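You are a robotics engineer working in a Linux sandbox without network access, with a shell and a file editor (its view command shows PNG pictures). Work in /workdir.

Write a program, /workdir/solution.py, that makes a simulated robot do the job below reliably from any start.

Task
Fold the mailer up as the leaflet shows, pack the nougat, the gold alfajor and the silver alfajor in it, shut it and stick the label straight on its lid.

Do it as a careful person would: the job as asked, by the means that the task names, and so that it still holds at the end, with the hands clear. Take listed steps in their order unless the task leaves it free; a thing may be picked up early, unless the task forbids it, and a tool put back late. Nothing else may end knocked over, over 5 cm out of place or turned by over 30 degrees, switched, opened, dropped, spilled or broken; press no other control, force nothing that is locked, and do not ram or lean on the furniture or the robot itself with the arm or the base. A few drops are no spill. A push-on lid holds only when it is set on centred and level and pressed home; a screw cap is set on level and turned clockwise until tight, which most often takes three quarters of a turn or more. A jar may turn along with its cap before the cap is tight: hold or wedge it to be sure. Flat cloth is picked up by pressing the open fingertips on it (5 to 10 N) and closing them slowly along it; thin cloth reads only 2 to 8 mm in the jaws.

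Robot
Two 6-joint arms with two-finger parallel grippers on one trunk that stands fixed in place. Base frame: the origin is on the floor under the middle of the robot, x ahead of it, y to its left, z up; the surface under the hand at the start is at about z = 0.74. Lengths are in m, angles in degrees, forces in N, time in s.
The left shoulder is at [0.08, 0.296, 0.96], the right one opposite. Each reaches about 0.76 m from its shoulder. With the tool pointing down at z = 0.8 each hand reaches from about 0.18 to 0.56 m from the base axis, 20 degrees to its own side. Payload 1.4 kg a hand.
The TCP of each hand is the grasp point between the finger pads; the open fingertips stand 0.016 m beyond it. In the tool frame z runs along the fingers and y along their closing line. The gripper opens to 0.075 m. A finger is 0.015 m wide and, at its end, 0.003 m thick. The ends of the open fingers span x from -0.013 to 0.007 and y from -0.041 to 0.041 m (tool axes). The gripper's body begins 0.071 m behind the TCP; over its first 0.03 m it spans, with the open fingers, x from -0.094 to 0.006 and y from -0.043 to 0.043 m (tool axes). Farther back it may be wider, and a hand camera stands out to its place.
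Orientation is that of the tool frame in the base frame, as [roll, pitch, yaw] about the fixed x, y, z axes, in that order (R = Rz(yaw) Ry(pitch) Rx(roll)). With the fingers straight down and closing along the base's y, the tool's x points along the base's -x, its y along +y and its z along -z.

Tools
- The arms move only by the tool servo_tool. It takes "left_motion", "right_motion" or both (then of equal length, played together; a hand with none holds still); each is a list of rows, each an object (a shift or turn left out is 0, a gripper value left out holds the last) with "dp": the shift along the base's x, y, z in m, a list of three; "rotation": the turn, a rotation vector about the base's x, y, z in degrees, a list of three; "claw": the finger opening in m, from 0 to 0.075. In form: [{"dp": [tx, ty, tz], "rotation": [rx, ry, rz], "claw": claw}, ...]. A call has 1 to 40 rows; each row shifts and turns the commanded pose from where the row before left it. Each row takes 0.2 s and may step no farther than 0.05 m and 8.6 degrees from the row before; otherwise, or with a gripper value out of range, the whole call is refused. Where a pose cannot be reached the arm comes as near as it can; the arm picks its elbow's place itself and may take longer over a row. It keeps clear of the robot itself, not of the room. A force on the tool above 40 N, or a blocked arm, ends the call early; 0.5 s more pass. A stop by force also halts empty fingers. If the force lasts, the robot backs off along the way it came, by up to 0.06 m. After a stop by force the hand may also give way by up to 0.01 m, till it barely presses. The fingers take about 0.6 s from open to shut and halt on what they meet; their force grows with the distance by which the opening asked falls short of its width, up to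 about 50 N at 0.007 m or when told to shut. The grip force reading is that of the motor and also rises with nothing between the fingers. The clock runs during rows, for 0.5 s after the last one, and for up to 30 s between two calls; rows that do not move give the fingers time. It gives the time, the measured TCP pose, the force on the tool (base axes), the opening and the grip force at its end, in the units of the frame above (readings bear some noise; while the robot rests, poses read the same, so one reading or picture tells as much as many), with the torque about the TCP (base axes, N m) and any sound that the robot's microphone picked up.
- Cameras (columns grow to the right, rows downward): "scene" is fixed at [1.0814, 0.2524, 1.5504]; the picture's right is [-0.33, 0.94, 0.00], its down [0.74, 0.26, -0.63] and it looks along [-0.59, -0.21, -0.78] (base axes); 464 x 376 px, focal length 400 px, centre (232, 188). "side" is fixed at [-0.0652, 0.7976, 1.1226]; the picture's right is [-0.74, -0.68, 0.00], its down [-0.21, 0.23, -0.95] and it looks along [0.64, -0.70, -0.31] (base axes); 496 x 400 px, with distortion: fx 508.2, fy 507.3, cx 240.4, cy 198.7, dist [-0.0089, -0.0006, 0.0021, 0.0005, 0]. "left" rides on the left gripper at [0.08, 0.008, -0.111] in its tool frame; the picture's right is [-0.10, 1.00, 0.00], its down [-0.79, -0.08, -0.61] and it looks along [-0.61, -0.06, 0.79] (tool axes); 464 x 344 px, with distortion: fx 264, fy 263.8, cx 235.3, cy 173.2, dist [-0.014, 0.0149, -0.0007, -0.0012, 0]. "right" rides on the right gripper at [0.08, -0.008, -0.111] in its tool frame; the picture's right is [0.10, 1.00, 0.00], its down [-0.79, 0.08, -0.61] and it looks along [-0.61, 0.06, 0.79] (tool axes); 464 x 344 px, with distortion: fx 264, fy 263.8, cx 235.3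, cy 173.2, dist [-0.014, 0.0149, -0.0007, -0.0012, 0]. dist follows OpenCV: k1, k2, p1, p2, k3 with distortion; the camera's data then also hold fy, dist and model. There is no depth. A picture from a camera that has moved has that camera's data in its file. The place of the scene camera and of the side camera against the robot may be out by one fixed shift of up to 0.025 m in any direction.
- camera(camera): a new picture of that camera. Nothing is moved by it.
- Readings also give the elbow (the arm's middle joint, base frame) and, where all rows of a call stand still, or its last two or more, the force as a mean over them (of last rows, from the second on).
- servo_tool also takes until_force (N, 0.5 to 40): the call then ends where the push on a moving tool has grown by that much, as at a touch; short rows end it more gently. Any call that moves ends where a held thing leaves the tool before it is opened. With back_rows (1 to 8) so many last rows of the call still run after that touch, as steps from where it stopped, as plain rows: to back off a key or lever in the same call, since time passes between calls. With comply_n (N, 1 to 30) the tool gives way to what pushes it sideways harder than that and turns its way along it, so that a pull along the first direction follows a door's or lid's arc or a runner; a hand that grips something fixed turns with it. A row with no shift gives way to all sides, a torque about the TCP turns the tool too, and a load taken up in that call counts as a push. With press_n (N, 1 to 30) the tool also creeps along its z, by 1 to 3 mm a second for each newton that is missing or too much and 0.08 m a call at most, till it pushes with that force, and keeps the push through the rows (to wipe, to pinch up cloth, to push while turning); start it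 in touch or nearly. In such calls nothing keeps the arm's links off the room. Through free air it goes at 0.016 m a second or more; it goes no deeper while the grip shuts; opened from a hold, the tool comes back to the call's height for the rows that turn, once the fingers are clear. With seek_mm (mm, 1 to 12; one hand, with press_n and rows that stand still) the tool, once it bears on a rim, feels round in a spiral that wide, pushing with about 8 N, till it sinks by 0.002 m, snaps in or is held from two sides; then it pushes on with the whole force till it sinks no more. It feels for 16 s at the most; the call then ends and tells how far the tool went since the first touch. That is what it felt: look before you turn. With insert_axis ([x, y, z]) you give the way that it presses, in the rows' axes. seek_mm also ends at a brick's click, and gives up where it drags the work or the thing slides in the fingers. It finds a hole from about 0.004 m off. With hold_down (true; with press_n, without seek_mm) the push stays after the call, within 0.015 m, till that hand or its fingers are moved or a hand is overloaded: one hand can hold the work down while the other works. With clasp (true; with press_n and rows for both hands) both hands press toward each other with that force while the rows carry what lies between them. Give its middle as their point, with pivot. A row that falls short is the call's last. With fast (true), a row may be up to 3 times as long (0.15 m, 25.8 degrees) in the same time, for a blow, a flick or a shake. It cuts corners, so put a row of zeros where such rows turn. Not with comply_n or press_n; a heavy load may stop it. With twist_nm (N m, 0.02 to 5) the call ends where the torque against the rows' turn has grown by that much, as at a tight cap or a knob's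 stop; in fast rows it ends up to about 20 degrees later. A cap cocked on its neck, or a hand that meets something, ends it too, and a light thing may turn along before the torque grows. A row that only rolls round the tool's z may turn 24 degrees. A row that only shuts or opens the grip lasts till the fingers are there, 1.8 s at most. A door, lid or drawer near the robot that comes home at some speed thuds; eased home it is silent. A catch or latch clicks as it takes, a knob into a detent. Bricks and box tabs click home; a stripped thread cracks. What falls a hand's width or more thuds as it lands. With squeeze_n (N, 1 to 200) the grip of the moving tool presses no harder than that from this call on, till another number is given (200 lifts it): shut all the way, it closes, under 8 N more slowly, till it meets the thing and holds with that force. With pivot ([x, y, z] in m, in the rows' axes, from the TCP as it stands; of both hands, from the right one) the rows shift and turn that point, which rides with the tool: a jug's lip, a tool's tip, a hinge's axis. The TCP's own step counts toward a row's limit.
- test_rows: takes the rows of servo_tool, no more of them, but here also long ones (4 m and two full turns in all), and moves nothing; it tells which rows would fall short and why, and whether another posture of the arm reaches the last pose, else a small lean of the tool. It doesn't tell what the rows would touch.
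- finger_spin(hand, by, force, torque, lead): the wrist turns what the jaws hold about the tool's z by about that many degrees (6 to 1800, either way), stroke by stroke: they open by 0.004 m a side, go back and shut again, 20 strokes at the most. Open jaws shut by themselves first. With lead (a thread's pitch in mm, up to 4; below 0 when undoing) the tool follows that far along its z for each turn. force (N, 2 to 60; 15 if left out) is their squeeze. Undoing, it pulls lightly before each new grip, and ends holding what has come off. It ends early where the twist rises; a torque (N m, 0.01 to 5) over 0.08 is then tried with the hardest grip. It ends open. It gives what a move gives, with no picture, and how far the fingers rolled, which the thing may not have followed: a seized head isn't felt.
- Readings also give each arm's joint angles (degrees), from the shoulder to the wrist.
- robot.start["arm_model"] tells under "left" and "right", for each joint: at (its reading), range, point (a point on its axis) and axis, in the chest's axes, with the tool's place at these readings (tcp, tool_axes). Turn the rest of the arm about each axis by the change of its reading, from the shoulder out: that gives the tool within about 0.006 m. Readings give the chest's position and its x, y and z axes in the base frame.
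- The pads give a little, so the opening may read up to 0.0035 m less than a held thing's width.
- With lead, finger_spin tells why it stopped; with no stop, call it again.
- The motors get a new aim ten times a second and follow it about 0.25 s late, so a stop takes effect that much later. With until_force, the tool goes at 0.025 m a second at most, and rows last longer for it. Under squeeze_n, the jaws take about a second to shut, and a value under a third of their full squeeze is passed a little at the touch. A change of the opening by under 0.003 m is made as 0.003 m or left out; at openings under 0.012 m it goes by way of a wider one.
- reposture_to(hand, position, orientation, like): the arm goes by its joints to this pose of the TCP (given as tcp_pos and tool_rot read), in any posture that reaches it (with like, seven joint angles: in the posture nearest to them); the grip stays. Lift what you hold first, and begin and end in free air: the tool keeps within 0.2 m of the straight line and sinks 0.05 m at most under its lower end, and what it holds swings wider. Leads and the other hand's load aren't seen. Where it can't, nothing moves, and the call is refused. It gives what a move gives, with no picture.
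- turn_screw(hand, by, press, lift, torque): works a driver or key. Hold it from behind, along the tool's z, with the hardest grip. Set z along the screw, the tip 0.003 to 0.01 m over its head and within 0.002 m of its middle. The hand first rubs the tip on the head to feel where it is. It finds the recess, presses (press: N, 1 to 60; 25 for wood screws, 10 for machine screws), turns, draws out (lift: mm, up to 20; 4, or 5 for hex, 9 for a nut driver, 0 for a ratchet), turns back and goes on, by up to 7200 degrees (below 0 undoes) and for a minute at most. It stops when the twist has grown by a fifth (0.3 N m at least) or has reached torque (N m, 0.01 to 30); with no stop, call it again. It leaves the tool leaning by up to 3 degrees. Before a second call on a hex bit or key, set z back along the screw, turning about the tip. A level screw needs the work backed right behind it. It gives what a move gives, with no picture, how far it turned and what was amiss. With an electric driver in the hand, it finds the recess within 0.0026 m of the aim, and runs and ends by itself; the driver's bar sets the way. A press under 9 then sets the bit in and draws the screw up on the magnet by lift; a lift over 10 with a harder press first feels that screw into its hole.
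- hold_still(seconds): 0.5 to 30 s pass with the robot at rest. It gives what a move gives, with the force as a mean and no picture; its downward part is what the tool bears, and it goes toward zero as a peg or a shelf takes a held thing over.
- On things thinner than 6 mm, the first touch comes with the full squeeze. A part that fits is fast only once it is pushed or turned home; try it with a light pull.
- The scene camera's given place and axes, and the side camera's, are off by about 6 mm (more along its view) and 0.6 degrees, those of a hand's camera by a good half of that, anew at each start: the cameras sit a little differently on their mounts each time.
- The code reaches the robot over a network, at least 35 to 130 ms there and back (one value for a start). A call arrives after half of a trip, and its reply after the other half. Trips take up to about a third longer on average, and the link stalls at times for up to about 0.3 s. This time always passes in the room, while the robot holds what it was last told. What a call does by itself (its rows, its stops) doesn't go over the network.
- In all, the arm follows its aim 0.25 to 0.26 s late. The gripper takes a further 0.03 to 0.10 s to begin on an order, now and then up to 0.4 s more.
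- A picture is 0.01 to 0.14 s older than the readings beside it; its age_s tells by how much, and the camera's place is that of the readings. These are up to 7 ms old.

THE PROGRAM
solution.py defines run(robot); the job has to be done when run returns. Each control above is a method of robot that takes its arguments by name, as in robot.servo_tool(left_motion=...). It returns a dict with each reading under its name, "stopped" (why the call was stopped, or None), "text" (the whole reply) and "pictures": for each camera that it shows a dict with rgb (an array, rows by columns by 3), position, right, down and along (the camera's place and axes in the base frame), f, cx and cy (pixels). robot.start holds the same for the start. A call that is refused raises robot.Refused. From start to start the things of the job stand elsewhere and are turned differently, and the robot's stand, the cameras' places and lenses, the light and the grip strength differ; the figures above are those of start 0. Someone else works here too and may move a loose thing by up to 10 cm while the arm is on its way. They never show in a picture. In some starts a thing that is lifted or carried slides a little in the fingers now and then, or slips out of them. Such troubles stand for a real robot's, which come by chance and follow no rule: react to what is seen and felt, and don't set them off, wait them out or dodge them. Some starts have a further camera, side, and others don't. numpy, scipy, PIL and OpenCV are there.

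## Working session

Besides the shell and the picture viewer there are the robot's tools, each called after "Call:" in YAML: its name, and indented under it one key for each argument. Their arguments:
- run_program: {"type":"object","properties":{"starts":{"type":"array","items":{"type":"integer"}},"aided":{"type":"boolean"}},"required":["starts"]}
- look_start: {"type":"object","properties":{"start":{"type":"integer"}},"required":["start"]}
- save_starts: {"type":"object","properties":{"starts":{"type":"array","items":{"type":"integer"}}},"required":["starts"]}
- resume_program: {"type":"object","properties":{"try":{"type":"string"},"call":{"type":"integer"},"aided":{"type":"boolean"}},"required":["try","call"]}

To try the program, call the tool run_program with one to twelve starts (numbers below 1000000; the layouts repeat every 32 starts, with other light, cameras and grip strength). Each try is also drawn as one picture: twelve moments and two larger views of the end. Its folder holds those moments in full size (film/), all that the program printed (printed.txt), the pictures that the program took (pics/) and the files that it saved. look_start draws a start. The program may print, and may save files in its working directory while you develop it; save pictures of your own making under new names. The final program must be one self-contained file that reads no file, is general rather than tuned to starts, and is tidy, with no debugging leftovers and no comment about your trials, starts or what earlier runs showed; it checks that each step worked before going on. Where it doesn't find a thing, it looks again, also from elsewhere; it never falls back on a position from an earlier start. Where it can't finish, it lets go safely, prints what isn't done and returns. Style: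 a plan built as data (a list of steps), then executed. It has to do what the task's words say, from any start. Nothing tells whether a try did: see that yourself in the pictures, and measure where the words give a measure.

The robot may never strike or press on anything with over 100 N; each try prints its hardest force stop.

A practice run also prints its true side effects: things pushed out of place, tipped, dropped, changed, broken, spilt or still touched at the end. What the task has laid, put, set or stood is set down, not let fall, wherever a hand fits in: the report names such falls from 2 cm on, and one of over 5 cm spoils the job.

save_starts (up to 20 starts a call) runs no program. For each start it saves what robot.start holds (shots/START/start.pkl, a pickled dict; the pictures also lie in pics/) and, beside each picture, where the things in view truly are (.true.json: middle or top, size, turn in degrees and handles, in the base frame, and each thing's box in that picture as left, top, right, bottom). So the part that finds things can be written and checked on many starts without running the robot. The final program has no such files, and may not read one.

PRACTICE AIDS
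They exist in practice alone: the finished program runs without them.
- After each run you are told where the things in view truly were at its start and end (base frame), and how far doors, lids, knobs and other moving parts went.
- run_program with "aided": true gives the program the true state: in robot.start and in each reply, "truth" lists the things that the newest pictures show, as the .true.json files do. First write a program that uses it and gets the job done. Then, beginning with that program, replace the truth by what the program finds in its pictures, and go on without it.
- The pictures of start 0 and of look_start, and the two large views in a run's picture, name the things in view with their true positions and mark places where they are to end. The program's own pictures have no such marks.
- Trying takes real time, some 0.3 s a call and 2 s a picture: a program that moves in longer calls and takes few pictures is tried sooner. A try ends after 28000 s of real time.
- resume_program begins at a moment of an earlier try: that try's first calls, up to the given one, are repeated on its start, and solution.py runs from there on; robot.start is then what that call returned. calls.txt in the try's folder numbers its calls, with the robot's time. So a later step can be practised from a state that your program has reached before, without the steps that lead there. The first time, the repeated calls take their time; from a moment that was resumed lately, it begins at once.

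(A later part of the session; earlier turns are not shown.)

```bash
cd /workdir; cat src/j_shut.py src/c_wares.py
```

```text
# ---------------------------------------------------------------- shutting the lid

LONG_DWELL = 14.0


class Flap(Action):
    """Creases the tuck flap in a pinch from the side. The lid leans back meanwhile, which leaves the wrist more of a turn."""

    tries, PEAK, OPENING = 3, {"lid": -11.0, "flap": 98.0}, 0.026

    def done(self, job):
        return job.mailer["flap"] > 45

    def ways(self, job):
        return [(job.other(job.kept[0]), flip) for flip in (1, -1)]

    def ranges(self, job, hand, flip):
        return {"u": (0.272, 0.28, 0.284), "v": (-0.045, 0.045), "aim": (110, 250)}

    def script(self, job, p, hand, flip):
        mailer = job.mailer
        peak, rest = mailer.folded(self.PEAK), mailer.folded({"lid": 0, "flap": set_after(self.PEAK["flap"])})

        def grip(shape, claw=0.0):
            return Stop(pinching(shape, "flap", p["u"], p["v"], p["aim"], flip), claw, touch=("flap",))

        around, loose = grip(mailer, self.OPENING), grip(rest, self.OPENING)
        return [Moment("start", mailer, {hand: around.back(0.04)}), Moment("around", mailer, {hand: around}), Moment("shut", mailer, {hand: grip(mailer)}),
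                *(Moment("fold", shape, {hand: grip(shape)}) for shape in shapes_between(mailer, peak, 28)),
                *(Moment("ease", shape, {hand: grip(shape)}) for shape in shapes_between(peak, rest, 28)),
                Moment("leave", rest, {hand: loose}), Moment("leave", rest, {hand: loose.back(0.04)})]

    def run(self, job, script, hand, flip):
        rig = job.rig
        job.play(script, "around", 0.06)
        job.play(script, "shut", 0.02)
        rig.grip(hand, 0.0)
        trace("  opening", hand.opening)  #dev
        if 0.001 < hand.opening < 0.005:
            job.play(script, "fold", 0.08)
            rig.wait(LONG_DWELL)
            show_move(job, "dwell", [hand])  #dev
            job.play(script, "ease", 0.1)
            rig.grip(hand, self.OPENING)
            job.play(script, "leave", 0.08)
            job.mailer = script[-1].mailer
        else:
            rig.move({hand: [stop_of(script, "around", hand), script[0].stops[hand]]}, 0.08)
        job.look({"flap": range(0, 90, 10), "lid": range(-10, 40, 8)}, shift=0.01, turn=3, reach=24)


WINGS = tuple(side + " wing" for side in SIDES)


class Wings(Action):
    """Each hand pinches a wing. Together they break the lid's crease, and then each in turn creases its wing while the other gives it room."""

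    tries, OPENING = 3, 0.024
    # Phase, lid, left wing, right wing.
    COURSE = [("lid", 25, 0, 0), ("left", 6, 40, 25), ("left", 6, 80, 40), ("left", 6, 110, 40), ("right", 6, 78, 70), ("right", 6, 50, 108), ("ease", 6, 58, 60)]

    def done(self, job):
        return min(job.mailer[wing] for wing in WINGS) > 35

    def ranges(self, job):
        return {side + " " + name: span for side in SIDES for name, span in {"u": (0.185, 0.19, 0.196), "aim": (100, 150)}.items()}

    def script(self, job, p):
        mailer = job.mailer

        def moment(phase, shape, claw=0.0, back=0.0, force=NO_FORCE):
            return Moment(phase, shape, {job.rig.hands[side]: Stop(pinching(shape, side + " wing", p[side + " u"], s * 0.115, -s * p[side + " aim"], -s), claw,
                                                                   touch=(side + " wing", side + " wing root")).back(back).but(force=force) for side, s in SIDES.items()})

        course = [moment(phase, mailer.folded({"lid": lid, **dict(zip(WINGS, wings))}), force=-EZ * (phase != "ease")) for phase, lid, *wings in self.COURSE]
        return [moment("start", mailer, self.OPENING, 0.04), moment("around", mailer, self.OPENING), moment("shut", mailer), *course,
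                moment("leave", course[-1].mailer, self.OPENING), moment("leave", course[-1].mailer, self.OPENING, 0.04)]

    def run(self, job, script):
        rig, hands = job.rig, list(job.rig.hands.values())
        job.play(script, "around", 0.06)
        job.play(script, "shut", 0.02)
        rig.wait(0.6)
        trace("  opening", [hand.opening for hand in hands])  #dev
        if all(0.001 < hand.opening < 0.005 for hand in hands):
            for phase, dwell in (("lid", 1.0), ("left", LONG_DWELL), ("right", LONG_DWELL)):
                job.play(script, phase, 0.08)
                rig.wait(dwell)
            job.play(script, "ease", 0.1)
            job.play(script, "leave", 0.05)
            job.mailer = script[-1].mailer
        else:
            rig.move({hand: [stop_of(script, "around", hand), script[0].stops[hand]] for hand in hands}, 0.08)
        job.look({"lid": range(0, 16, 5), **dict.fromkeys(WINGS, range(0, 75, 8))}, shift=0.01, turn=3, reach=24)


LID_ENTERED = 22.0


def look_at_lid(job):
    """Brings the lid and the flap up to date. Where the lid has swung back, the wings are out of the box."""
    job.look({"lid": range(0, 90, 7), "flap": range(40, 130, 10)}, shift=0.015, turn=4, reach=32)
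    if job.mailer["lid"] < LID_ENTERED:
        job.mailer = job.mailer.folded(dict.fromkeys(WINGS, 62))
        job.look(dict.fromkeys(WINGS, range(40, 90, 8)))


class Enter(Action):
    """From either side, a fingertip presses the wing in while the other finger gets behind the lid.
    If the box has stayed in its place, the hands then lower the lid till the wings are well inside the walls."""

    tries, PEAK, LID = 1, 106.0, 54.0

    def done(self, job):
        return job.mailer["lid"] >= LID_ENTERED

    def ranges(self, job):
        return {side + " aim": (95, 115, 138) for side in SIDES}

    def script(self, job, p):
        mailer = job.mailer

        def moment(phase, lid, wing, force, off=0.0, behind=0.008):
            shape, stops = mailer.folded({"lid": lid, **{name: max(wing, mailer[name]) for name in WINGS}}), {}
            for side, s in SIDES.items():
                angle, reach = math.radians(shape[side + " wing"]), np.interp(lid, (30, self.LID), (0.04, 0.032)) + 0.007 * (wing < 88)
                v = 0.0723 + reach * math.cos(angle) + CARD / 2 * math.sin(angle) + off
                fore, rear = reach * math.sin(angle), -CARD / 2 - behind
                tool = pinching(shape, "lid", 0.196, s * v, -s * p[side + " aim"], -s) @ pose((-0.007, -s * (fore + rear) / 2, 0))
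                push = force * (-s * mailer.frame[:3, 1] + lid / 90 * shape.poses()[INDEX["lid"], :3, 2])
                stops[job.rig.hands[side]] = Stop(tool, fore - rear, push, ("lid", side + " wing", side + " wing root"))
            return Moment(phase, shape, stops)

        lid = mailer["lid"]
        return [moment("start", lid, 0, 0, 0.04), moment("near", lid, 0, 0, 0.01), moment("fold", lid, 0, 0),
                moment("fold", lid, 85, 1.0), moment("fold", lid, self.PEAK, 1.6),
                *(moment("lower", angle, self.PEAK, 1.6, 0, 0) for angle in np.linspace(lid, self.LID, 5)),
                moment("leave", self.LID, 90, 0, 0.012, 0.004), moment("leave", self.LID, 90, 0, 0.04, 0.004)]

    def run(self, job, script):
        before = job.mailer
        job.play(script, "near", 0.06)
        job.play(script, "fold", 0.04)
        job.mailer = before.folded(dict.fromkeys(WINGS, self.PEAK))
        job.look(shift=0.015, turn=4, reach=32)
        if np.linalg.norm(gap(before.frame, job.mailer.frame)[:3]) > 0.018:
            job.rig.move(script[0].stops, 0.06)
            job.mailer = Mailer(job.mailer.frame, before.angles)
        else:
            job.play(script, "lower", 0.06)
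            job.rig.wait(LONG_DWELL)
            show_move(job, "dwell", job.rig.hands.values())  #dev
            job.play(script, "leave", 0.06)
            job.mailer = job.mailer.folded({"lid": set_after(self.LID), **dict.fromkeys(WINGS, 88)})
        look_at_lid(job)


class Tuck(Action):
    """One hand bears down on a side wall with one finger and rolls over it, so that its other finger sets the lid's angle.
    A finger of the other hand sweeps the flap's edge inward and dips in behind the front wall as a shoehorn."""

    tries, OPENING, SPAN, PRESS = 1, 0.04, 0.072, 12.0
    # Phase, lid, flap and the push on the lid; the shoehorn's place before and above the front wall's top, its tilt and its push.
    COURSE = [("hold", 51, 45, 1.2, 0.062, 0.030, -3, 0.0), ("sweep", 51, 45, 1.2, 0.045, 0.030, -3, 0.0), ("sweep", 49, 66, 1.8, 0.035, 0.020, 0, 2.4),
              ("sweep", 45, 85, 2.0, 0.020, 0.012, 2, 3.4), ("sweep", 42, 100, 2.0, 0.005, 0.008, 4, 3.7), ("sweep", 42, 117, 2.0, -0.015, 0.008, 8, 3.9),
              ("dip", 46, 114, 2.5, -0.015, -0.014, 14, 2.6), ("enter", 58, 112, 4.5, -0.014, -0.013, 24, 2.4), ("enter", 68, 112, 4.5, -0.014, -0.011, 28, 2.2),
              ("out", 68, 104, 4.5, -0.006, 0.004, 28, 0.0), ("out", 68, 100, 4.5, 0.025, 0.035, 28, 0.0)]

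    def done(self, job):
        return job.mailer["lid"] > 78

    def ways(self, job):
        return [(hand, job.other(hand)) for hand in job.rig.hands.values()]

    def ranges(self, job, guide, holder):
        return {"v": sorted(holder.side * v for v in (0.0, 0.03, 0.032)), "lean": (0, 10, 35), "pitch": (2, 5, 25), "heading": (0, 28)}

    def script(self, job, p, guide, holder):
        mailer, side = job.mailer, holder.side
        frame = mailer.frame[:3, :3]
        foot, slant = vec(0.007, side * (self.SPAN / 2 + 0.0015), TIP), np.sin(np.radians(p["heading"]))
        ahead = 0.036 - 0.05 * slant
        horn = np.stack(np.broadcast_arrays(np.clip(p["lean"] * 0.002, -0.007, 0.007), guide.side * (self.OPENING / 2 + 0.003), TIP), -1)

        def hold(lid, push=0.0, press=self.PRESS):
            slope = 1 / math.tan(math.radians(lid))
            rise = (ahead * slope + CARD / 2 * (math.hypot(1, slope) - 1)) / (self.SPAN + 0.003)
            roll = np.minimum(np.degrees(np.arctan(slant * slope) + np.arcsin(np.minimum(rise / np.hypot(1, slant * slope), 1))), 53)
            point = apply(mailer.frame, vec(HALF_DEPTH, side * 0.077, HEIGHT + CARD / 2) - scaled(ahead, EX))
            tool = tool_at(point, frame @ rot(EZ, -side * p["heading"]) @ rot(EX, -side * roll) @ facing(0, p["pitch"]), foot)
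            force = push * frame @ rot(EY, -lid) @ -EX - press * EZ
            return Stop(tool, self.SPAN, force, ("all",), foot * (1, 1 - 2 * push / (push + press + 1e-9), 1))

        def lead(out, up, tilt, push):
            point = apply(mailer.frame, np.stack(np.broadcast_arrays(-HALF_DEPTH - out, p["v"], HEIGHT + up), -1))
            tool = tool_at(point, frame @ rot(EY, -tilt) @ facing(-90 * guide.side, p["lean"]), horn)
            return Stop(tool, self.OPENING, push * frame @ rot(EY, 9 - tilt) @ EX, ("lid", "flap", "front"))

        course = [Moment(phase, mailer.folded({"lid": lid, "flap": flap}), {guide: lead(*rest), holder: hold(lid, push)}) for phase, lid, flap, push, *rest in self.COURSE]
        light, shut = hold(mailer["lid"] - 3, 0, 0), mailer.folded({"lid": 90, "flap": 90})
        return [Moment("start", mailer, {guide: course[0].stops[guide].but(-frame[:, 0] * 0.01), holder: light.but(EZ * 0.035)}),
                Moment("near", mailer, {holder: light.but(EZ * 0.006)}), Moment("hold", mailer, {holder: light}), Moment("hold", mailer, {holder: hold(mailer["lid"] - 3)}),
                *course, Moment("shut", shut.folded({"lid": 80}), {holder: hold(80, 5, 8)}), Moment("shut", shut, {holder: hold(90, 9, 5)}),
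                Moment("leave", shut, {holder: hold(90, 0, 0)}), Moment("leave", shut, {holder: hold(90, 0, 0).but(EZ * 0.06)})]

    def run(self, job, script, guide, holder):
        rig = job.rig
        job.play(script, "near", 0.06)
        rig.settle([holder], 0.001, 3)
        job.play(script, "hold", 0.04)
        for moment in script:
            if moment.phase == "sweep":
                self.check_hold(job, script, holder)
                rig.move(moment.stops, 0.03)
                show_move(job, "sweep", [guide, holder])  #dev
        self.check_hold(job, script, holder)
        for further in (0, 0.006, 0.012):
            inward = job.mailer.frame[:3, 0] * further
            rig.move({guide: stop_of(script, "sweep", guide).but(inward)}, 0.03)
            rig.settle([guide], 0.002, 2)
            show_move(job, "settled", [guide, holder])  #dev
            rig.move({guide: stop_of(script, "dip", guide).but(inward)}, 0.02)
            show_move(job, "dipped", [guide, holder])  #dev
            if guide.tool()[2, 3] < guide.goal[2, 3] + 0.011:
                break
        job.play(script, "enter", 0.04)
        job.play(script, "out", 0.05)
        self.check_hold(job, script, holder)
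        job.mailer = job.mailer.folded({"lid": 68, "flap": 100})
        job.look({"lid": range(40, 80, 8), "flap": range(40, 110, 10)}, shift=0.01, turn=3)
        if job.mailer["flap"] > 85 and job.mailer["lid"] > 58:
            job.play(script, "shut", 0.04)
            rig.wait(LONG_DWELL)
            show_move(job, "dwell", [holder])  #dev
            job.play(script, "leave", 0.06)
            job.mailer = job.mailer.folded({"lid": 90, "flap": 90})
        else:
            rig.move({holder: [holder.held().but(force=NO_FORCE), script[0].stops[holder]]}, 0.08)
        look_at_lid(job)

    def check_hold(self, job, script, holder):
        """If the finger has slipped off the side wall, both hands back away."""
        if holder.tool()[2, 3] < holder.goal[2, 3] - 0.02:
            job.rig.move({holder: Stop(holder.tool()).but(job.mailer.frame[:3, 1] * holder.side * 0.02)}, 0.06)
            job.rig.move(script[0].stops, 0.06)
            job.park()
            look_at_lid(job)
            raise Unfinished("a finger slips off the side wall")


# ---------------------------------------------------------------- finding the other things

TABLE = 0.74
LABEL_LENGTH, LABEL_WIDTH = 0.085, 0.055
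TABLE_MIDDLE, TABLE_HALVES = vec(0.5, 0, TABLE), vec(0.42, 0.62)


def rectangle(length, width):
    return np.array([(1, 1), (-1, 1), (-1, -1), (1, -1)]) * (length / 2, width / 2)


DISC = np.array([(math.cos(a), math.sin(a)) for a in np.radians(range(0, 360, 10))])
# Each thing's half sizes, the outline and height of its top, the tints of its middle, its rim and its ground, and the turns that it may have.
Look = namedtuple("Look", "halves outline top middle rim ground turns")
LOOKS = {"label": Look(vec(LABEL_LENGTH, LABEL_WIDTH, 0) / 2, rectangle(LABEL_LENGTH, LABEL_WIDTH), 0.075, "white", "white", "dark", range(-60, 61, 12)),
         "nougat": Look(vec(0.0425, 0.02, 0.008), rectangle(0.085, 0.04), 0.016, "red", "red", "bare", range(-90, 90, 15)),
         "gold alfajor": Look(vec(0.0275, 0.0275, 0.009), DISC * 0.025, 0.018, "grey", "yellow", "bare", (0,)),
         "silver alfajor": Look(vec(0.0275, 0.0275, 0.009), DISC * 0.025, 0.018, "grey", "grey", "bare", (0,))}


def ramp(value, low, high):
    return np.clip((value - low) / (high - low), 0, 1)


class Patch:
    """A piece of a plane as a view shows it from straight above."""

    def __init__(self, view, frame, halves, cell):
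        self.frame, self.cell = frame, cell
        self.grid = np.stack(np.meshgrid(*(np.arange(-n, n + 1) * cell for n in np.round(np.asarray(halves) / cell)), [0.0], indexing="ij"), -1)[:, :, 0]
        pixels, depth = view.project(apply(frame, self.grid.reshape(-1, 3)))
        pixels = pixels.reshape(*self.grid.shape[:2], 2)
        self.seen = view.within(pixels, 2) & (depth.reshape(pixels.shape[:2]) > 0.05) & (sample(view.hidden, pixels) == 0)
        self.colour, self.teal = np.log(sample(view.rgb, pixels) + 8), sample(view.teal, pixels)

    def tints(self, wood):
        """How much of each tint every cell shows, from 0 to 1, given the table's colour in this view."""
        red, green, blue = np.moveaxis(cv2.GaussianBlur(self.colour, (0, 0), 0.7) - wood, -1, 0)
        plain, purple, light = 1 - ramp(self.teal, 0.3, 0.6), red + blue - 2 * green, ramp(green, -0.9, -0.5)
        grey, bright = ramp(blue - red, 0.1, 0.28) * plain, ramp(green, -0.28, -0.08)
        timber = (1 - ramp(np.abs(blue - red), 0.12, 0.22)) * (1 - ramp(np.abs(purple), 0.15, 0.25)) * light
        tints = {"grey": grey, "white": grey * bright, "yellow": ramp(green - blue, 0.08, 0.3), "red": np.maximum(ramp(purple, 0.2, 0.5), 0.6 * grey * bright),
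                 "bare": np.maximum(timber, 1 - plain), "dark": grey * (1 - bright)}
        return {name: (tint * self.seen).astype(np.float32) for name, tint in tints.items()}

    def edges(self):
        """The edges' strength, times the cosine and the sine of twice their direction."""
        smooth = cv2.GaussianBlur(self.colour, (0, 0), 0.8)
        gx, gy = (cv2.Sobel(smooth, cv2.CV_32F, *d) / (8000 * self.cell) for d in ((0, 1), (1, 0)))
        doubled = ((gx + 1j * gy) ** 2).sum(-1)
        doubled *= self.seen * ramp(np.abs(doubled) ** 0.25, 0.1, 0.5) / (np.abs(doubled) + 1e-9)
        return doubled.real.astype(np.float32), doubled.imag.astype(np.float32)


def wood_colour(view):
    """The logarithm of the table's colour in a view."""
    patch = Patch(view, pose(TABLE_MIDDLE), (0.22, 0.45), 0.008)
    colours = patch.colour[patch.seen & (patch.teal < 0.2)]
    if len(colours) < 50:
        return np.log(vec(200, 160, 105))
    colours = colours[colours[:, 1] >= np.percentile(colours[:, 1], 85) - 0.5]
    return np.median(colours[colours[:, 2] - colours[:, 0] <= np.percentile(colours[:, 2] - colours[:, 0], 65)], 0)


def stencils(outline, turn, foot, cell):
    """Weights over a thing's middle, its rim, its surroundings and its edges. Foot is where its base shows beside its top."""
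    half = int(np.abs(outline).max() * 1.3 / cell + (np.linalg.norm(foot) + 0.014) / cell) + 2
    top = outline @ rot(EZ, turn)[:2, :2].T
    hull = cv2.convexHull(np.float32(np.vstack([top, top + foot])))[:, 0]
    fine = 4 * (2 * half + 1)

    def filled(polygon):
        image = np.zeros((fine, fine), np.uint8)
        cv2.fillConvexPoly(image, np.round((polygon[:, ::-1] / cell * 4 + fine / 2 - 0.5) * 8).astype(np.int32), 255, shift=3)
        return cv2.resize(image, (2 * half + 1,) * 2, interpolation=cv2.INTER_AREA) / np.float32(255)

    middle, face, whole = filled(top * 0.72), filled(top), filled(hull)
    beyond = cv2.distanceTransform(np.uint8(whole < 0.5), cv2.DIST_L2, 3) * cell
    areas = [middle, face - middle, np.float32((beyond > 0.003 + cell) & (beyond < 0.012 + 2 * cell))]
    slopes = [cv2.Sobel(area, cv2.CV_32F, 0, 1) + 1j * cv2.Sobel(area, cv2.CV_32F, 1, 0) for area in [face, whole] + [middle, middle] * (len(outline) > 4)]
    lines = sum(slope ** 2 / (np.abs(slope) + 1e-9) for slope in slopes) / sum(np.abs(slope).sum() for slope in slopes)
    return [area / area.sum() for area in areas] + [np.float32(lines.real), np.float32(lines.imag)]


def likeness(view, look, frame, halves, cell, turns, solid=False):
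    """How much each cell of a plane looks like the middle of a thing's top, from 0 to 1, for each turn; and how much of such a top shows."""
    patch = Patch(view, frame, halves, cell)
    tints, sight = patch.tints(wood_colour(view)), apply(inv(frame), view.pose[:3, 3])
    seen, scores = np.float32(patch.seen), []
    if not seen.any():
        return np.zeros((len(turns), *seen.shape)), seen, patch.grid

    def summed(layer, weight):
        return cv2.filter2D(layer, -1, weight, borderType=cv2.BORDER_CONSTANT)

    edges = patch.edges()
    for turn in turns:
        middle, rim, around, *lines = stencils(look.outline, turn, np.clip(solid * 2 * look.halves[2] * sight[:2] / sight[2], -0.03, 0.03), cell)
        colour = np.minimum(summed(tints[look.middle], middle), 1.3 * summed(tints[look.rim], rim)) - 0.7 * summed(tints[look.rim] + (1 - seen) / 2, around)
        outline = sum(summed(*pair) for pair in zip(edges, lines))
        scores.append(np.sqrt(np.maximum(colour, 0) * np.maximum(outline, 0)) * ramp(summed(tints[look.ground] + (1 - seen) / 3, around), 0.15, 0.5))
    return np.array(scores), ramp(summed(seen, (middle + rim) / 2), 0.75, 0.95), patch.grid


def spot(views, look, frame, halves):
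    """Where on the plane of a frame, within these half sizes, the views agree on the top of a thing: how well, and its frame there."""
    total, count = 0, 0.3
    for view in views:
        scores, shown, grid = likeness(view, look, frame, np.add(halves, 0.06), 0.004, look.turns)
        total, count = total + shown * maximum_filter(scores, (1, 5, 5)), count + shown
    merit = uniform_filter(total / count * (np.abs(grid[..., :2]) <= halves).all(-1), (1, 3, 3))
    turn, *cell = np.unravel_index(merit.argmax(), merit.shape)
    frame = frame @ pose(grid[tuple(cell)], rot(EZ, look.turns[turn]))
    shifts, weights, total, count = [np.zeros(6)], [1e-6], 0, 0.2
    for view in views:
        found = frame
        for turns in ((-9, -6, -3, 0, 3, 6, 9), (-2, -1, 0, 1, 2)) if len(look.turns) > 1 else ((0,),):
            scores, shown, grid = likeness(view, look, found, (0.09, 0.09), 0.001, turns, True)
            scores *= np.linalg.norm(grid, axis=-1) < 0.022
            turn, *cell = np.unravel_index(scores.argmax(), scores.shape)
            found, shown = found @ pose(grid[tuple(cell)], rot(EZ, turns[turn])), shown[90, 90]
            if scores.max() < 0.2:
                break
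        nearness = np.linalg.norm(view.pose[:3, 3] - frame[:3, 3]) ** -1
        total, count = total + shown * scores.max(), count + shown
        shifts.append(gap(frame, found))
        weights.append((shown + 0.01) * (scores.max() * nearness) ** 4)
    return float(total / count), nudge(frame, np.average(shifts, 0, weights))


def best_corner(gains, cell, towards):
    """The corner of the quarter of the table's plane, reaching toward these signs, that holds the greatest gains."""
    sums = gains[::-towards[0], ::-towards[1]].cumsum(0).cumsum(1)[::-towards[0], ::-towards[1]]
    return TABLE_MIDDLE[:2] + (np.array(np.unravel_index(sums.argmax(), sums.shape)) - np.array(sums.shape) // 2) * cell


def find_bounds(views, cell=0.005):
    """The table's near left corner, and that of the leaflet, behind which no view shows bare table."""
    patches = [Patch(view, pose(TABLE_MIDDLE), TABLE_HALVES, cell) for view in views]
    x, y, _ = np.moveaxis(patches[0].grid + TABLE_MIDDLE, -1, 0)
    # A camera that is nearer than the edge takes the table's front face for a part of its top.
    trust = [patch.seen * np.where((x < view.pose[0, 3] + 0.01) | (x > 0.4), 1, 0.2) for view, patch in zip(views, patches)]
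    seen = np.sum(trust, 0)
    share = sum(weight * patch.tints(wood_colour(view))["bare"] for weight, view, patch in zip(trust, views, patches)) / np.maximum(seen, 0.1)
    table = best_corner((share - 0.6) * np.minimum(seen, 2) * ((x < 0.42) | (y > 0.2)) * (y > -0.45), cell, (1, -1))
    leaflet = best_corner((0.45 - share) * np.minimum(seen, 3) * (x > 0.56) * (y > -0.4) * (y < table[1] - 0.1), cell, (1, -1))
    return table, leaflet
```

```bash
cd /workdir; cat src/k_label.py src/f_plan.py
```

```text
# ---------------------------------------------------------------- the label
# Its x points from the end that the fingers hold to the far one.

LABEL_OVER_BOX = LOOKS["label"]._replace(ground="bare", turns=(-12, 0, 12))
UPRIGHT_RANGES = {"heading": (-140, 140), "pitch": (-10, 10, 32), "roll": (-28, 0, 28)}
LAYING_RANGES = {"slope": (6, 8, 22), **UPRIGHT_RANGES}


def upright(job, p):
    return facing(yaw_of(job.mailer.frame) + p["heading"], p["pitch"], p["roll"])


def label_place(mailer, turn):
    return mailer.frame @ pose((0.002, -0.021, HEIGHT + CARD / 2), rot(EZ, turn))


def dab(point, axes):
    """The shut fingertips press the label on at a point."""
    spot = foremost(axes, -EZ)
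    return Stop(tool_at(point, axes, spot), 0.0, -6 * EZ, ("lid",), spot)


def laying(job, p, hand, grip, turn):
    """The moments in which a label, held with this grip, is laid on the lid and held down while the fingers leave it."""
    place, other, axes = label_place(job.mailer, turn), job.other(hand), upright(job, p)
    held = Stop(place @ turn_about(EX * LABEL_LENGTH / 2, EY, p["slope"]) @ np.linalg.inv(grip), 0.0, touch=("lid", "front"))
    loose, down = held.but(EZ * 0.003, claw=0.008), dab(apply(place, EX * (LABEL_LENGTH / 2 - 0.013)), axes)
    light, watching = down.but(force=NO_FORCE), Stop(looking_at(place[:3, 3] + EZ * 0.05, axes, 0.11, 0.3), 0.0)
    stops = [("start", {hand: held.but(EZ * 0.045), other: watching}), ("near", {hand: held.but(EZ * 0.03), other: light.but(EZ * 0.075)}),
             ("near", {hand: held.but(EZ * 0.014), other: light.but(EZ * 0.03)}), ("lay", {hand: held}), ("press", {other: light}), ("press", {other: down}),
             ("loose", {hand: loose}), ("out", {hand: loose.back(0.045)}), ("leave", {other: light}), ("leave", {other: light.but(EZ * 0.04)})]
    return [Moment(phase, job.mailer, stop) for phase, stop in stops]


def label_holder(job):
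    return next((hand for hand in job.rig.hands.values() if hand.carries), None)


class Inspect(Action):
    """Takes a close look at the label on its feeder."""

    seen = False

    def done(self, job):
        return self.seen

    def ways(self, job):
        return [(job.rig.right,), (job.rig.left,)]

    def ranges(self, job, hand):
        return UPRIGHT_RANGES

    def look(self, job):
        pass

    def script(self, job, p, hand):
        return [Moment("start", job.mailer, {hand: Stop(looking_at(job.label[:3, 3], upright(job, p), 0.11, 0.3), 0.0)})]

    def run(self, job, script, hand):
        job.find("label")
        self.seen = True


class Peel(Action):
    """Pinches the end of the label that juts out from the feeder, with a grip that also serves to lay it, and lifts it off."""

    tries, bite, misses = 4, 0.015, 0
    name = "label"  #dev

    def done(self, job):
        return label_holder(job) is not None

    def ways(self, job):
        return [(hand, flip, turn) for hand in (job.rig.right, job.rig.left) for turn in (0, 180) for flip in (1, -1)]

    def ranges(self, job, *way):
        return {"aim": (-92, 92), "dip": (6, 8, 30), "v": (-0.015, 0, 0.015), **LAYING_RANGES}

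    def held(self, p, flip, dip):
        """The tool's pose in the label's frame."""
        tip = np.stack(np.broadcast_arrays(self.bite - LABEL_LENGTH / 2 - 0.007 * np.abs(np.sin(np.radians(p["aim"]))), p["v"], 0), -1)
        return tool_at(tip, rot(EZ, p["aim"]) @ rot(EY, dip) @ np.array([flip * EY, flip * EZ, EX]).T, EZ * TIP)

    def script(self, job, p, hand, flip, turn):
        around = Stop(job.label @ self.held(p, flip, p["dip"]), 0.018 + 0.035 * np.tan(np.radians(p["dip"])), touch=("label feeder",))
        around = around.but(EZ * (0, -0.005, 0.005, -0.008)[self.misses % 4])
        shut, along = around.but(claw=0.0), job.label[:3, 0]
        stops = [("start", around.but(-along * 0.03)), ("around", around), ("shut", shut), ("lift", shut.but(EZ * 0.02 - along * 0.003)), ("lift", shut.but(EZ * 0.07 - along * 0.015))]
        later = laying(job, p, hand, np.linalg.inv(self.held(p, flip, 0 * p["dip"])), turn)
        return [Moment(phase, job.mailer, {hand: stop}) for phase, stop in stops] + [Moment("later", job.mailer, later[k].stops) for k in (0, 3, 5, 7)]

    def run(self, job, script, hand, flip, turn):
        rig, label, around = job.rig, Thing("label", job.label), stop_of(script, "around", hand)
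        for back in (0, 0.004, 0.008):
            rig.move({hand: around.but(-job.label[:3, 0] * back)}, 0.04)
            rig.settle([hand], 0.001, 2)
            rig.move({hand: Stop(hand.goal, 0.0)}, 0.02, rest=5)
            trace("  opening", hand.opening)  #dev
            if hand.opening < 0.0012:
                break
            rig.grip(hand, around.claw)
        grip = inv(hand.tool()) @ job.label
        bend = np.cross(grip[:3, 2], EY * np.sign(grip[1, 2]))
        grip = turn_about(EZ * TIP, bend, math.degrees(math.asin(np.linalg.norm(bend)))) @ grip
        if label.fits(hand.opening):
            job.play(script, "lift", 0.04, jaws=False)
        if label.fits(hand.opening):
            hand.carries, hand.grip = label, pose(grip[:3, 3] * (1, 0, 1), grip[:3, :3])
        else:
            rig.grip(hand, around.claw)
            rig.move({hand: script[0].stops[hand]}, 0.04)
            self.bite, self.misses = self.bite + 0.002, self.misses + 1
            Inspect().perform(job)


class Stick(Action):
    """Lays the label on the lid. The other hand holds its far end down while the fingers let go of the near one."""

    name = "label"  #dev

    def done(self, job):
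        return label_holder(job) is None

    def ways(self, job):
        return [(label_holder(job), turn) for turn in (0, 180)]

    def ranges(self, job, *way):
        return LAYING_RANGES

    def look(self, job):
        job.look()
        hand = label_holder(job)
        score, found = spot(job.views(), LABEL_OVER_BOX, hand.tool() @ hand.grip, (0.02, 0.02))
        show_find(job, "label", score, found)  #dev
        if score > job.SURE:
            hand.grip = inv(hand.tool()) @ found

    def script(self, job, p, hand, turn):
        return laying(job, p, hand, hand.grip, turn)

    def run(self, job, script, hand, turn):
        rig = job.rig
        job.play(script, "near", 0.06)
        rig.settle([hand], 0.001, 3)
        job.play(script, "lay", 0.02)
        job.play(script, "press", 0.03)
        rig.wait(1.0)
        job.play(script, "loose", 0.02)
        job.play(script, "out", 0.03)
        hand.carries = None
        job.play(script, "leave", 0.06)


class Smooth(Action):
    """Presses the label on all over with a fingertip, after a look at how it lies."""

    DABS = [(0, 0), (-0.017, 0), (0.017, 0), (0.034, 0.019), (0, 0.019), (-0.034, 0.019), (-0.034, -0.019), (0, -0.019), (0.034, -0.019)]
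    place, pressed = None, False
    name = "label"  #dev

    def done(self, job):
        return self.pressed

    def ways(self, job):
        return [(job.rig.left,), (job.rig.right,)]

    def ranges(self, job, hand):
        return UPRIGHT_RANGES

    def look(self, job):
        job.look()
        score, found = spot(job.views(), LABEL_OVER_BOX, label_place(job.mailer, 0), (0.025, 0.04))
        show_find(job, "label", score, found)  #dev
        self.place = found if score > job.SURE else None

    def script(self, job, p, hand):
        place, axes = label_place(job.mailer, 0) if self.place is None else self.place, upright(job, p)
        stops = [("start", Stop(looking_at(label_place(job.mailer, 0)[:3, 3], axes, 0.11, 0.3), 0.0))]
        for u, v in self.DABS:
            down = dab(apply(place, (u, v, 0)), axes)
            light = down.but(force=NO_FORCE)
            stops += [("dab", stop) for stop in (light.but(EZ * 0.015), light, down, down, down, light, light.but(EZ * 0.015))]
        return [Moment(phase, job.mailer, {hand: stop}) for phase, stop in stops + [("dab", light.but(EZ * 0.06))]]

    def run(self, job, script, hand):
        if self.place is None:
            return
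        job.play(script, "dab", 0.045)
        askew = wrap(yaw_of(self.place) - yaw_of(job.mailer.frame), 180)
        self.pressed = True
        if abs(askew) > 6:
            print(f"The label lies {abs(askew):.0f} degrees askew.")


# ---------------------------------------------------------------- keeping clear

def gripper_balls():
    """Balls that fill the shut gripper: centres in the tool frame, radii, and the side of the finger (or 0)."""
    balls = []
    heights, backs, fronts, thicknesses = np.array(FINGER_SECTIONS)[::-1].T
    for z in (0.0145, 0.009, 0.002, -0.007, -0.018, -0.031, -0.046, -0.066):
        back, front, radius = (np.interp(z, heights, part) for part in (backs, fronts, thicknesses / 2))
        for x in np.linspace(back + radius, front - radius, 2 if z > -0.01 else 3 if z > -0.05 else 4):
            balls += [(x, s * radius, z, radius, s) for s in (1, -1)]
    balls += [(x, y, -0.085, 0.016, 0) for x in (-0.083, -0.045, -0.007) for y in (-0.029, 0, 0.029)]
    balls += [(-0.044, 0, -0.12, 0.035, 0), (-0.044, 0, -0.166, 0.04, 0), (0.015, 0, -0.128, 0.016, 0), (0.055, 0, -0.128, 0.016, 0)]
    balls += [(0.095, y, -0.119, 0.022, 0) for y in (-0.008, 0.008)]
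    balls = np.array(balls)
    return balls[:, :3], balls[:, 3], balls[:, 4]


BALL_CENTRE, BALL_RADIUS, BALL_SIDE = gripper_balls()
ARM_BALLS = np.array([(0, 0, 0, 1), (0, 0, 1, 0), (0, 0.25, 0.75, 0), (0, 0.5, 0.5, 0), (0, 0.75, 0.25, 0), (0, 1, 0, 0)])
RADII = np.r_[BALL_RADIUS, 0.04, 0.045, 0.04, 0.04, 0.045, 0.055]
ON_FINGER = np.r_[BALL_SIDE != 0, np.zeros(len(ARM_BALLS), bool)]
ON_TIP = ON_FINGER & (np.resize(BALL_CENTRE[:, 2], len(RADII)) > -0.035)
ROOM = np.r_[np.clip(0.2 * (np.linalg.norm(BALL_CENTRE - EZ * TIP, axis=1) - 0.007), 0, 0.016), [0.02] * len(ARM_BALLS)]
COARSE = (RADII > 0.009) | (np.arange(len(RADII)) % 6 < 2)
TRUNK = (pose((0, 0, 0.9)), vec(0.06, 0.06, 0.5))
PEDESTAL = (pose((0, 0, 0.5)), vec(0.146, 0.45, 0.35))


def panel_boxes():
    """Boxes that fill the panels of the flat blank: name, panel number, pose and half sizes."""
    boxes = []
    for i, name in enumerate(NAMES):
        low, high = OUTLINES[i].min(0), OUTLINES[i].max(0)
        if name.endswith("wing"):
            side = np.sign(low[1])
            low[0], high[0] = 0.168, 0.218
            boxes.append((name + " root", i, pose((0.1645, side * 0.1, 0), rot(EZ, side * 50)), vec(0.03, 0.02, CARD / 2)))
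        boxes.append((name, i, pose((low + high) / 2), (high - low + EZ * CARD) / 2))
    return boxes


PANEL_BOXES = panel_boxes()


def solids_of(mailer):
    """The panels that stand off the table, as boxes by name: pose and half sizes."""
    poses = mailer.poses()
    return {name: (poses[i] @ place, halves) for name, i, place, halves in PANEL_BOXES
            if poses[i, 2, 2] < 0.999 or poses[i, 2, 3] > TABLE + 0.01}


def posed_balls(hand, tools, claw):
    """Centres of an arm's balls for an array of poses, and how far its joints go into their last degrees."""
    q, bones = hand.chain.postures(tools)
    centres = (BALL_CENTRE + np.outer(BALL_SIDE, EY) * np.asarray(claw)[..., None, None] / 2) @ np.swapaxes(tools[..., :3, :3], -1, -2) + tools[..., None, :3, 3]
    low, high = hand.limits(0.15)
    return np.concatenate([centres, ARM_BALLS @ bones], -2), np.maximum(np.maximum(low - q, q - high), 0) / 0.13


def distances(points, solids):
    """How far each point is outside each of these boxes."""
    frames, halves = (np.array(part) for part in zip(*solids.values()))
    axes = frames[:, :3, :3].transpose(1, 2, 0).reshape(3, -1).astype(np.float32)
    origins = np.einsum("bji,bj->ib", frames[:, :3, :3], frames[:, :3, 3]).astype(np.float32)
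    beyond = np.abs((points.astype(np.float32) @ axes).reshape(*points.shape[:-1], 3, -1) - origins) - halves.T.astype(np.float32)
    return np.sqrt((np.maximum(beyond, 0) ** 2).sum(-2)) + np.minimum(beyond.max(-2), 0)


def crowding(centres, solids, touch, extra=0.0, radii=RADII):
    """For each ball, how much of the room it should have is taken: 0 for none, 1 where it runs into something."""
    room = ROOM + extra
    taken = (room - (centres[..., 2] - radii - TABLE)) / (room + 0.008) * ~(ON_FINGER & ("table" in touch))
    allowed = ON_FINGER[:, None] & np.array([name in touch for name in solids])
    wanted = np.where(allowed, 0, np.asarray(room)[..., None] + 0.004)
    share = (wanted - distances(centres, solids) + radii[:, None]) / (wanted + np.where(allowed, 0.006, 0.001))
    return np.maximum(np.maximum(taken, (share * ~(ON_TIP[:, None] & ("all" in touch))).max(-1)), 0)


def widened(centres, tools, claw):
    """The balls with the jaws wide open, as the robot takes them when it keeps clear of itself."""
    sides = np.r_[BALL_SIDE, np.zeros(len(ARM_BALLS))][:, None]
    return centres + sides * (tools[..., :3, 1] * (0.0375 - np.asarray(claw)[..., None] / 2))[..., None, :]


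def cramping(wide):
    """The same against the robot's pedestal."""
    beyond = np.abs(wide[..., :len(BALL_SIDE), :] - PEDESTAL[0][:3, 3]) - PEDESTAL[1]
    distance = np.linalg.norm(np.maximum(beyond, 0), axis=-1) + np.minimum(beyond.max(-1), 0) - BALL_RADIUS
    return np.maximum((0.04 - distance + np.where(BALL_SIDE == 0, 0.008, 0.02)) / 0.025, 0).max(-1, keepdims=True)


def jostling(one, other, extra=0.0):
    """The same between the two arms."""
    one, other = one[..., COARSE, :], other[..., COARSE, :]
    squared = (one ** 2).sum(-1)[..., None] + (other ** 2).sum(-1)[..., None, :] - 2 * one @ np.swapaxes(other, -1, -2)
    distance = np.sqrt(np.maximum(squared, 0)) - RADII[COARSE] - RADII[COARSE, None]
    return np.maximum((0.03 + extra - distance.min(-1)) / (0.03 + extra), 0)


class Moment:
    """A moment of a planned action: its phase, the mailer's shape, and the stops of the hands that move."""

    def __init__(self, phase, mailer, stops):
        self.phase, self.mailer, self.stops = phase, mailer, stops


def judge(script, solids, still):
    """The cost of a list of moments, and its worst tightness: beyond 1 it cannot be run. Still are hands that stay put."""
    cost, worst, placed = 0, 0, {}
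    wide = {hand: posed_balls(hand, hand.tool(), 0.075)[0] for hand in still}
    for moment in script:
        around, parts = {**solids, **solids_of(moment.mailer)}, []
        for hand, stop in moment.stops.items():
            centres, strain = posed_balls(hand, stop.tool, stop.claw)
            placed[hand] = (centres, stop.touch)
            wide[hand] = widened(centres, stop.tool, stop.claw)
            parts += [np.minimum(strain, 0.6 + 0.4 * strain), cramping(wide[hand])]
        parts += [crowding(centres, around, touch) for centres, touch in placed.values()]
        if len(wide) == 2:
            parts.append(jostling(*wide.values()))
        for part in parts:
            cost = cost + part.max(-1) ** 2 + 0.1 * (part ** 2).sum(-1)
            worst = np.maximum(worst, part.max(-1))
        if judge.verbose and max(p.max() for p in parts) > judge.verbose:  #dev
            trace("  key", moment.phase, [h.name for h in moment.stops], [(round(float(p.max()), 2), int(p.argmax())) for p in parts], culprits(placed, around))  #dev
    return cost, worst


judge.verbose = False  #dev
RANDOM = np.random.default_rng(1)


def choose(rate, ranges, rounds=6, count=160):
    """The parameters within their ranges that rate best. A range is (low, high) or (low, liked, high)."""
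    low, high = (np.array([r[k] for r in ranges.values()], float) for k in (0, -1))
    liked = np.array([r[1] if len(r) == 3 else np.nan for r in ranges.values()])
    trial = RANDOM.uniform(low, high, (2 * count, len(low)))
    for _ in range(rounds):
        cost, worst = rate(dict(zip(ranges, trial.T)))
        cost = cost + np.nansum(((trial - liked) / (high - low + 1e-9)) ** 2, 1)
        order = np.argsort(cost)[:count // 8]
        elite, best = trial[order], (float(cost[order[0]]), float(worst[order[0]]), dict(zip(ranges, trial[order[0]])))
        parents = elite[RANDOM.integers(len(elite), size=(3, count))]
        fresh = (parents[0] + elite[0]) / 2 + 0.6 * (parents[1] - parents[2]) + RANDOM.normal(0, 0.025, parents[0].shape) * (high - low)
        trial = np.vstack([elite[:4], np.clip(fresh, low, high)])
    return best


def route(hand, stop, other, solids, caution=0):
    """Stops that take a hand to this one by its joints, round everything; None if there is no such way.
    Caution widens the berth that it gives the other arm."""
    begin, end = hand.joints(), hand.solve(stop.tool)[0]
    claw = max(hand.opening, stop.claw or 0)
    still = posed_balls(other, other.tool(), 0.075)[0]
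    radii = RADII + (hand.carries.halves[0] if hand.carries else 0) * (np.arange(len(RADII)) < 4)
    shares = np.linspace(0, 1, 25)
    blend = np.array([np.interp(shares, (0, 0.33, 0.67, 1), row) for row in np.eye(4)]).T
    extra = 0.015 * np.minimum(np.minimum(shares, 1 - shares) * 5, 1)[:, None]

    def corners(p):
        bulge = np.stack(list(p.values()), -1).reshape(-1, 2, 6)
        return np.linspace(begin, end, 4) + np.pad(bulge, ((0, 0), (1, 1), (0, 0)))

    def tightness(q):
        tools = hand.chain.tools(q)
        centres, strain = posed_balls(hand, tools, claw)
        wide = widened(centres, tools, claw)
        taken = np.maximum(crowding(centres, solids, (), extra, radii).max(-1), jostling(wide, still, (2.5 + 2 * caution) * extra).max(-1))
        return np.maximum(taken, np.maximum(strain.max(-1), cramping(wide)[..., 0]) * 0.8)

    def rate(p):
        q = corners(p)
        taken = tightness(blend @ q)
        taken = taken - np.maximum(np.maximum(direct[0] * (1 - shares * 8), direct[-1] * (shares * 8 - 7)) - 0.3, 0)
        return (np.maximum(taken, 0) ** 3).sum(1) + 0.15 * np.linalg.norm(np.diff(q, axis=1), axis=2).sum(1), taken[:, 1:-1].max(1)

    direct = tightness(begin + (end - begin) * shares[:, None])
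    if direct.max() < 0.25:
        return [stop]
    for span in (0.3, 0.7):
        _, worst, p = choose(rate, {k: (-span, 0, span) for k in range(12)}, 6, 48)
        if worst < 0.8:
            first, second = hand.chain.tools(corners(p)[0, 1:3])
            return [Stop(first), stop.but(tool=second), stop]
    trace("no route", hand.name, worst, direct.round(1))  #dev
    return None
```

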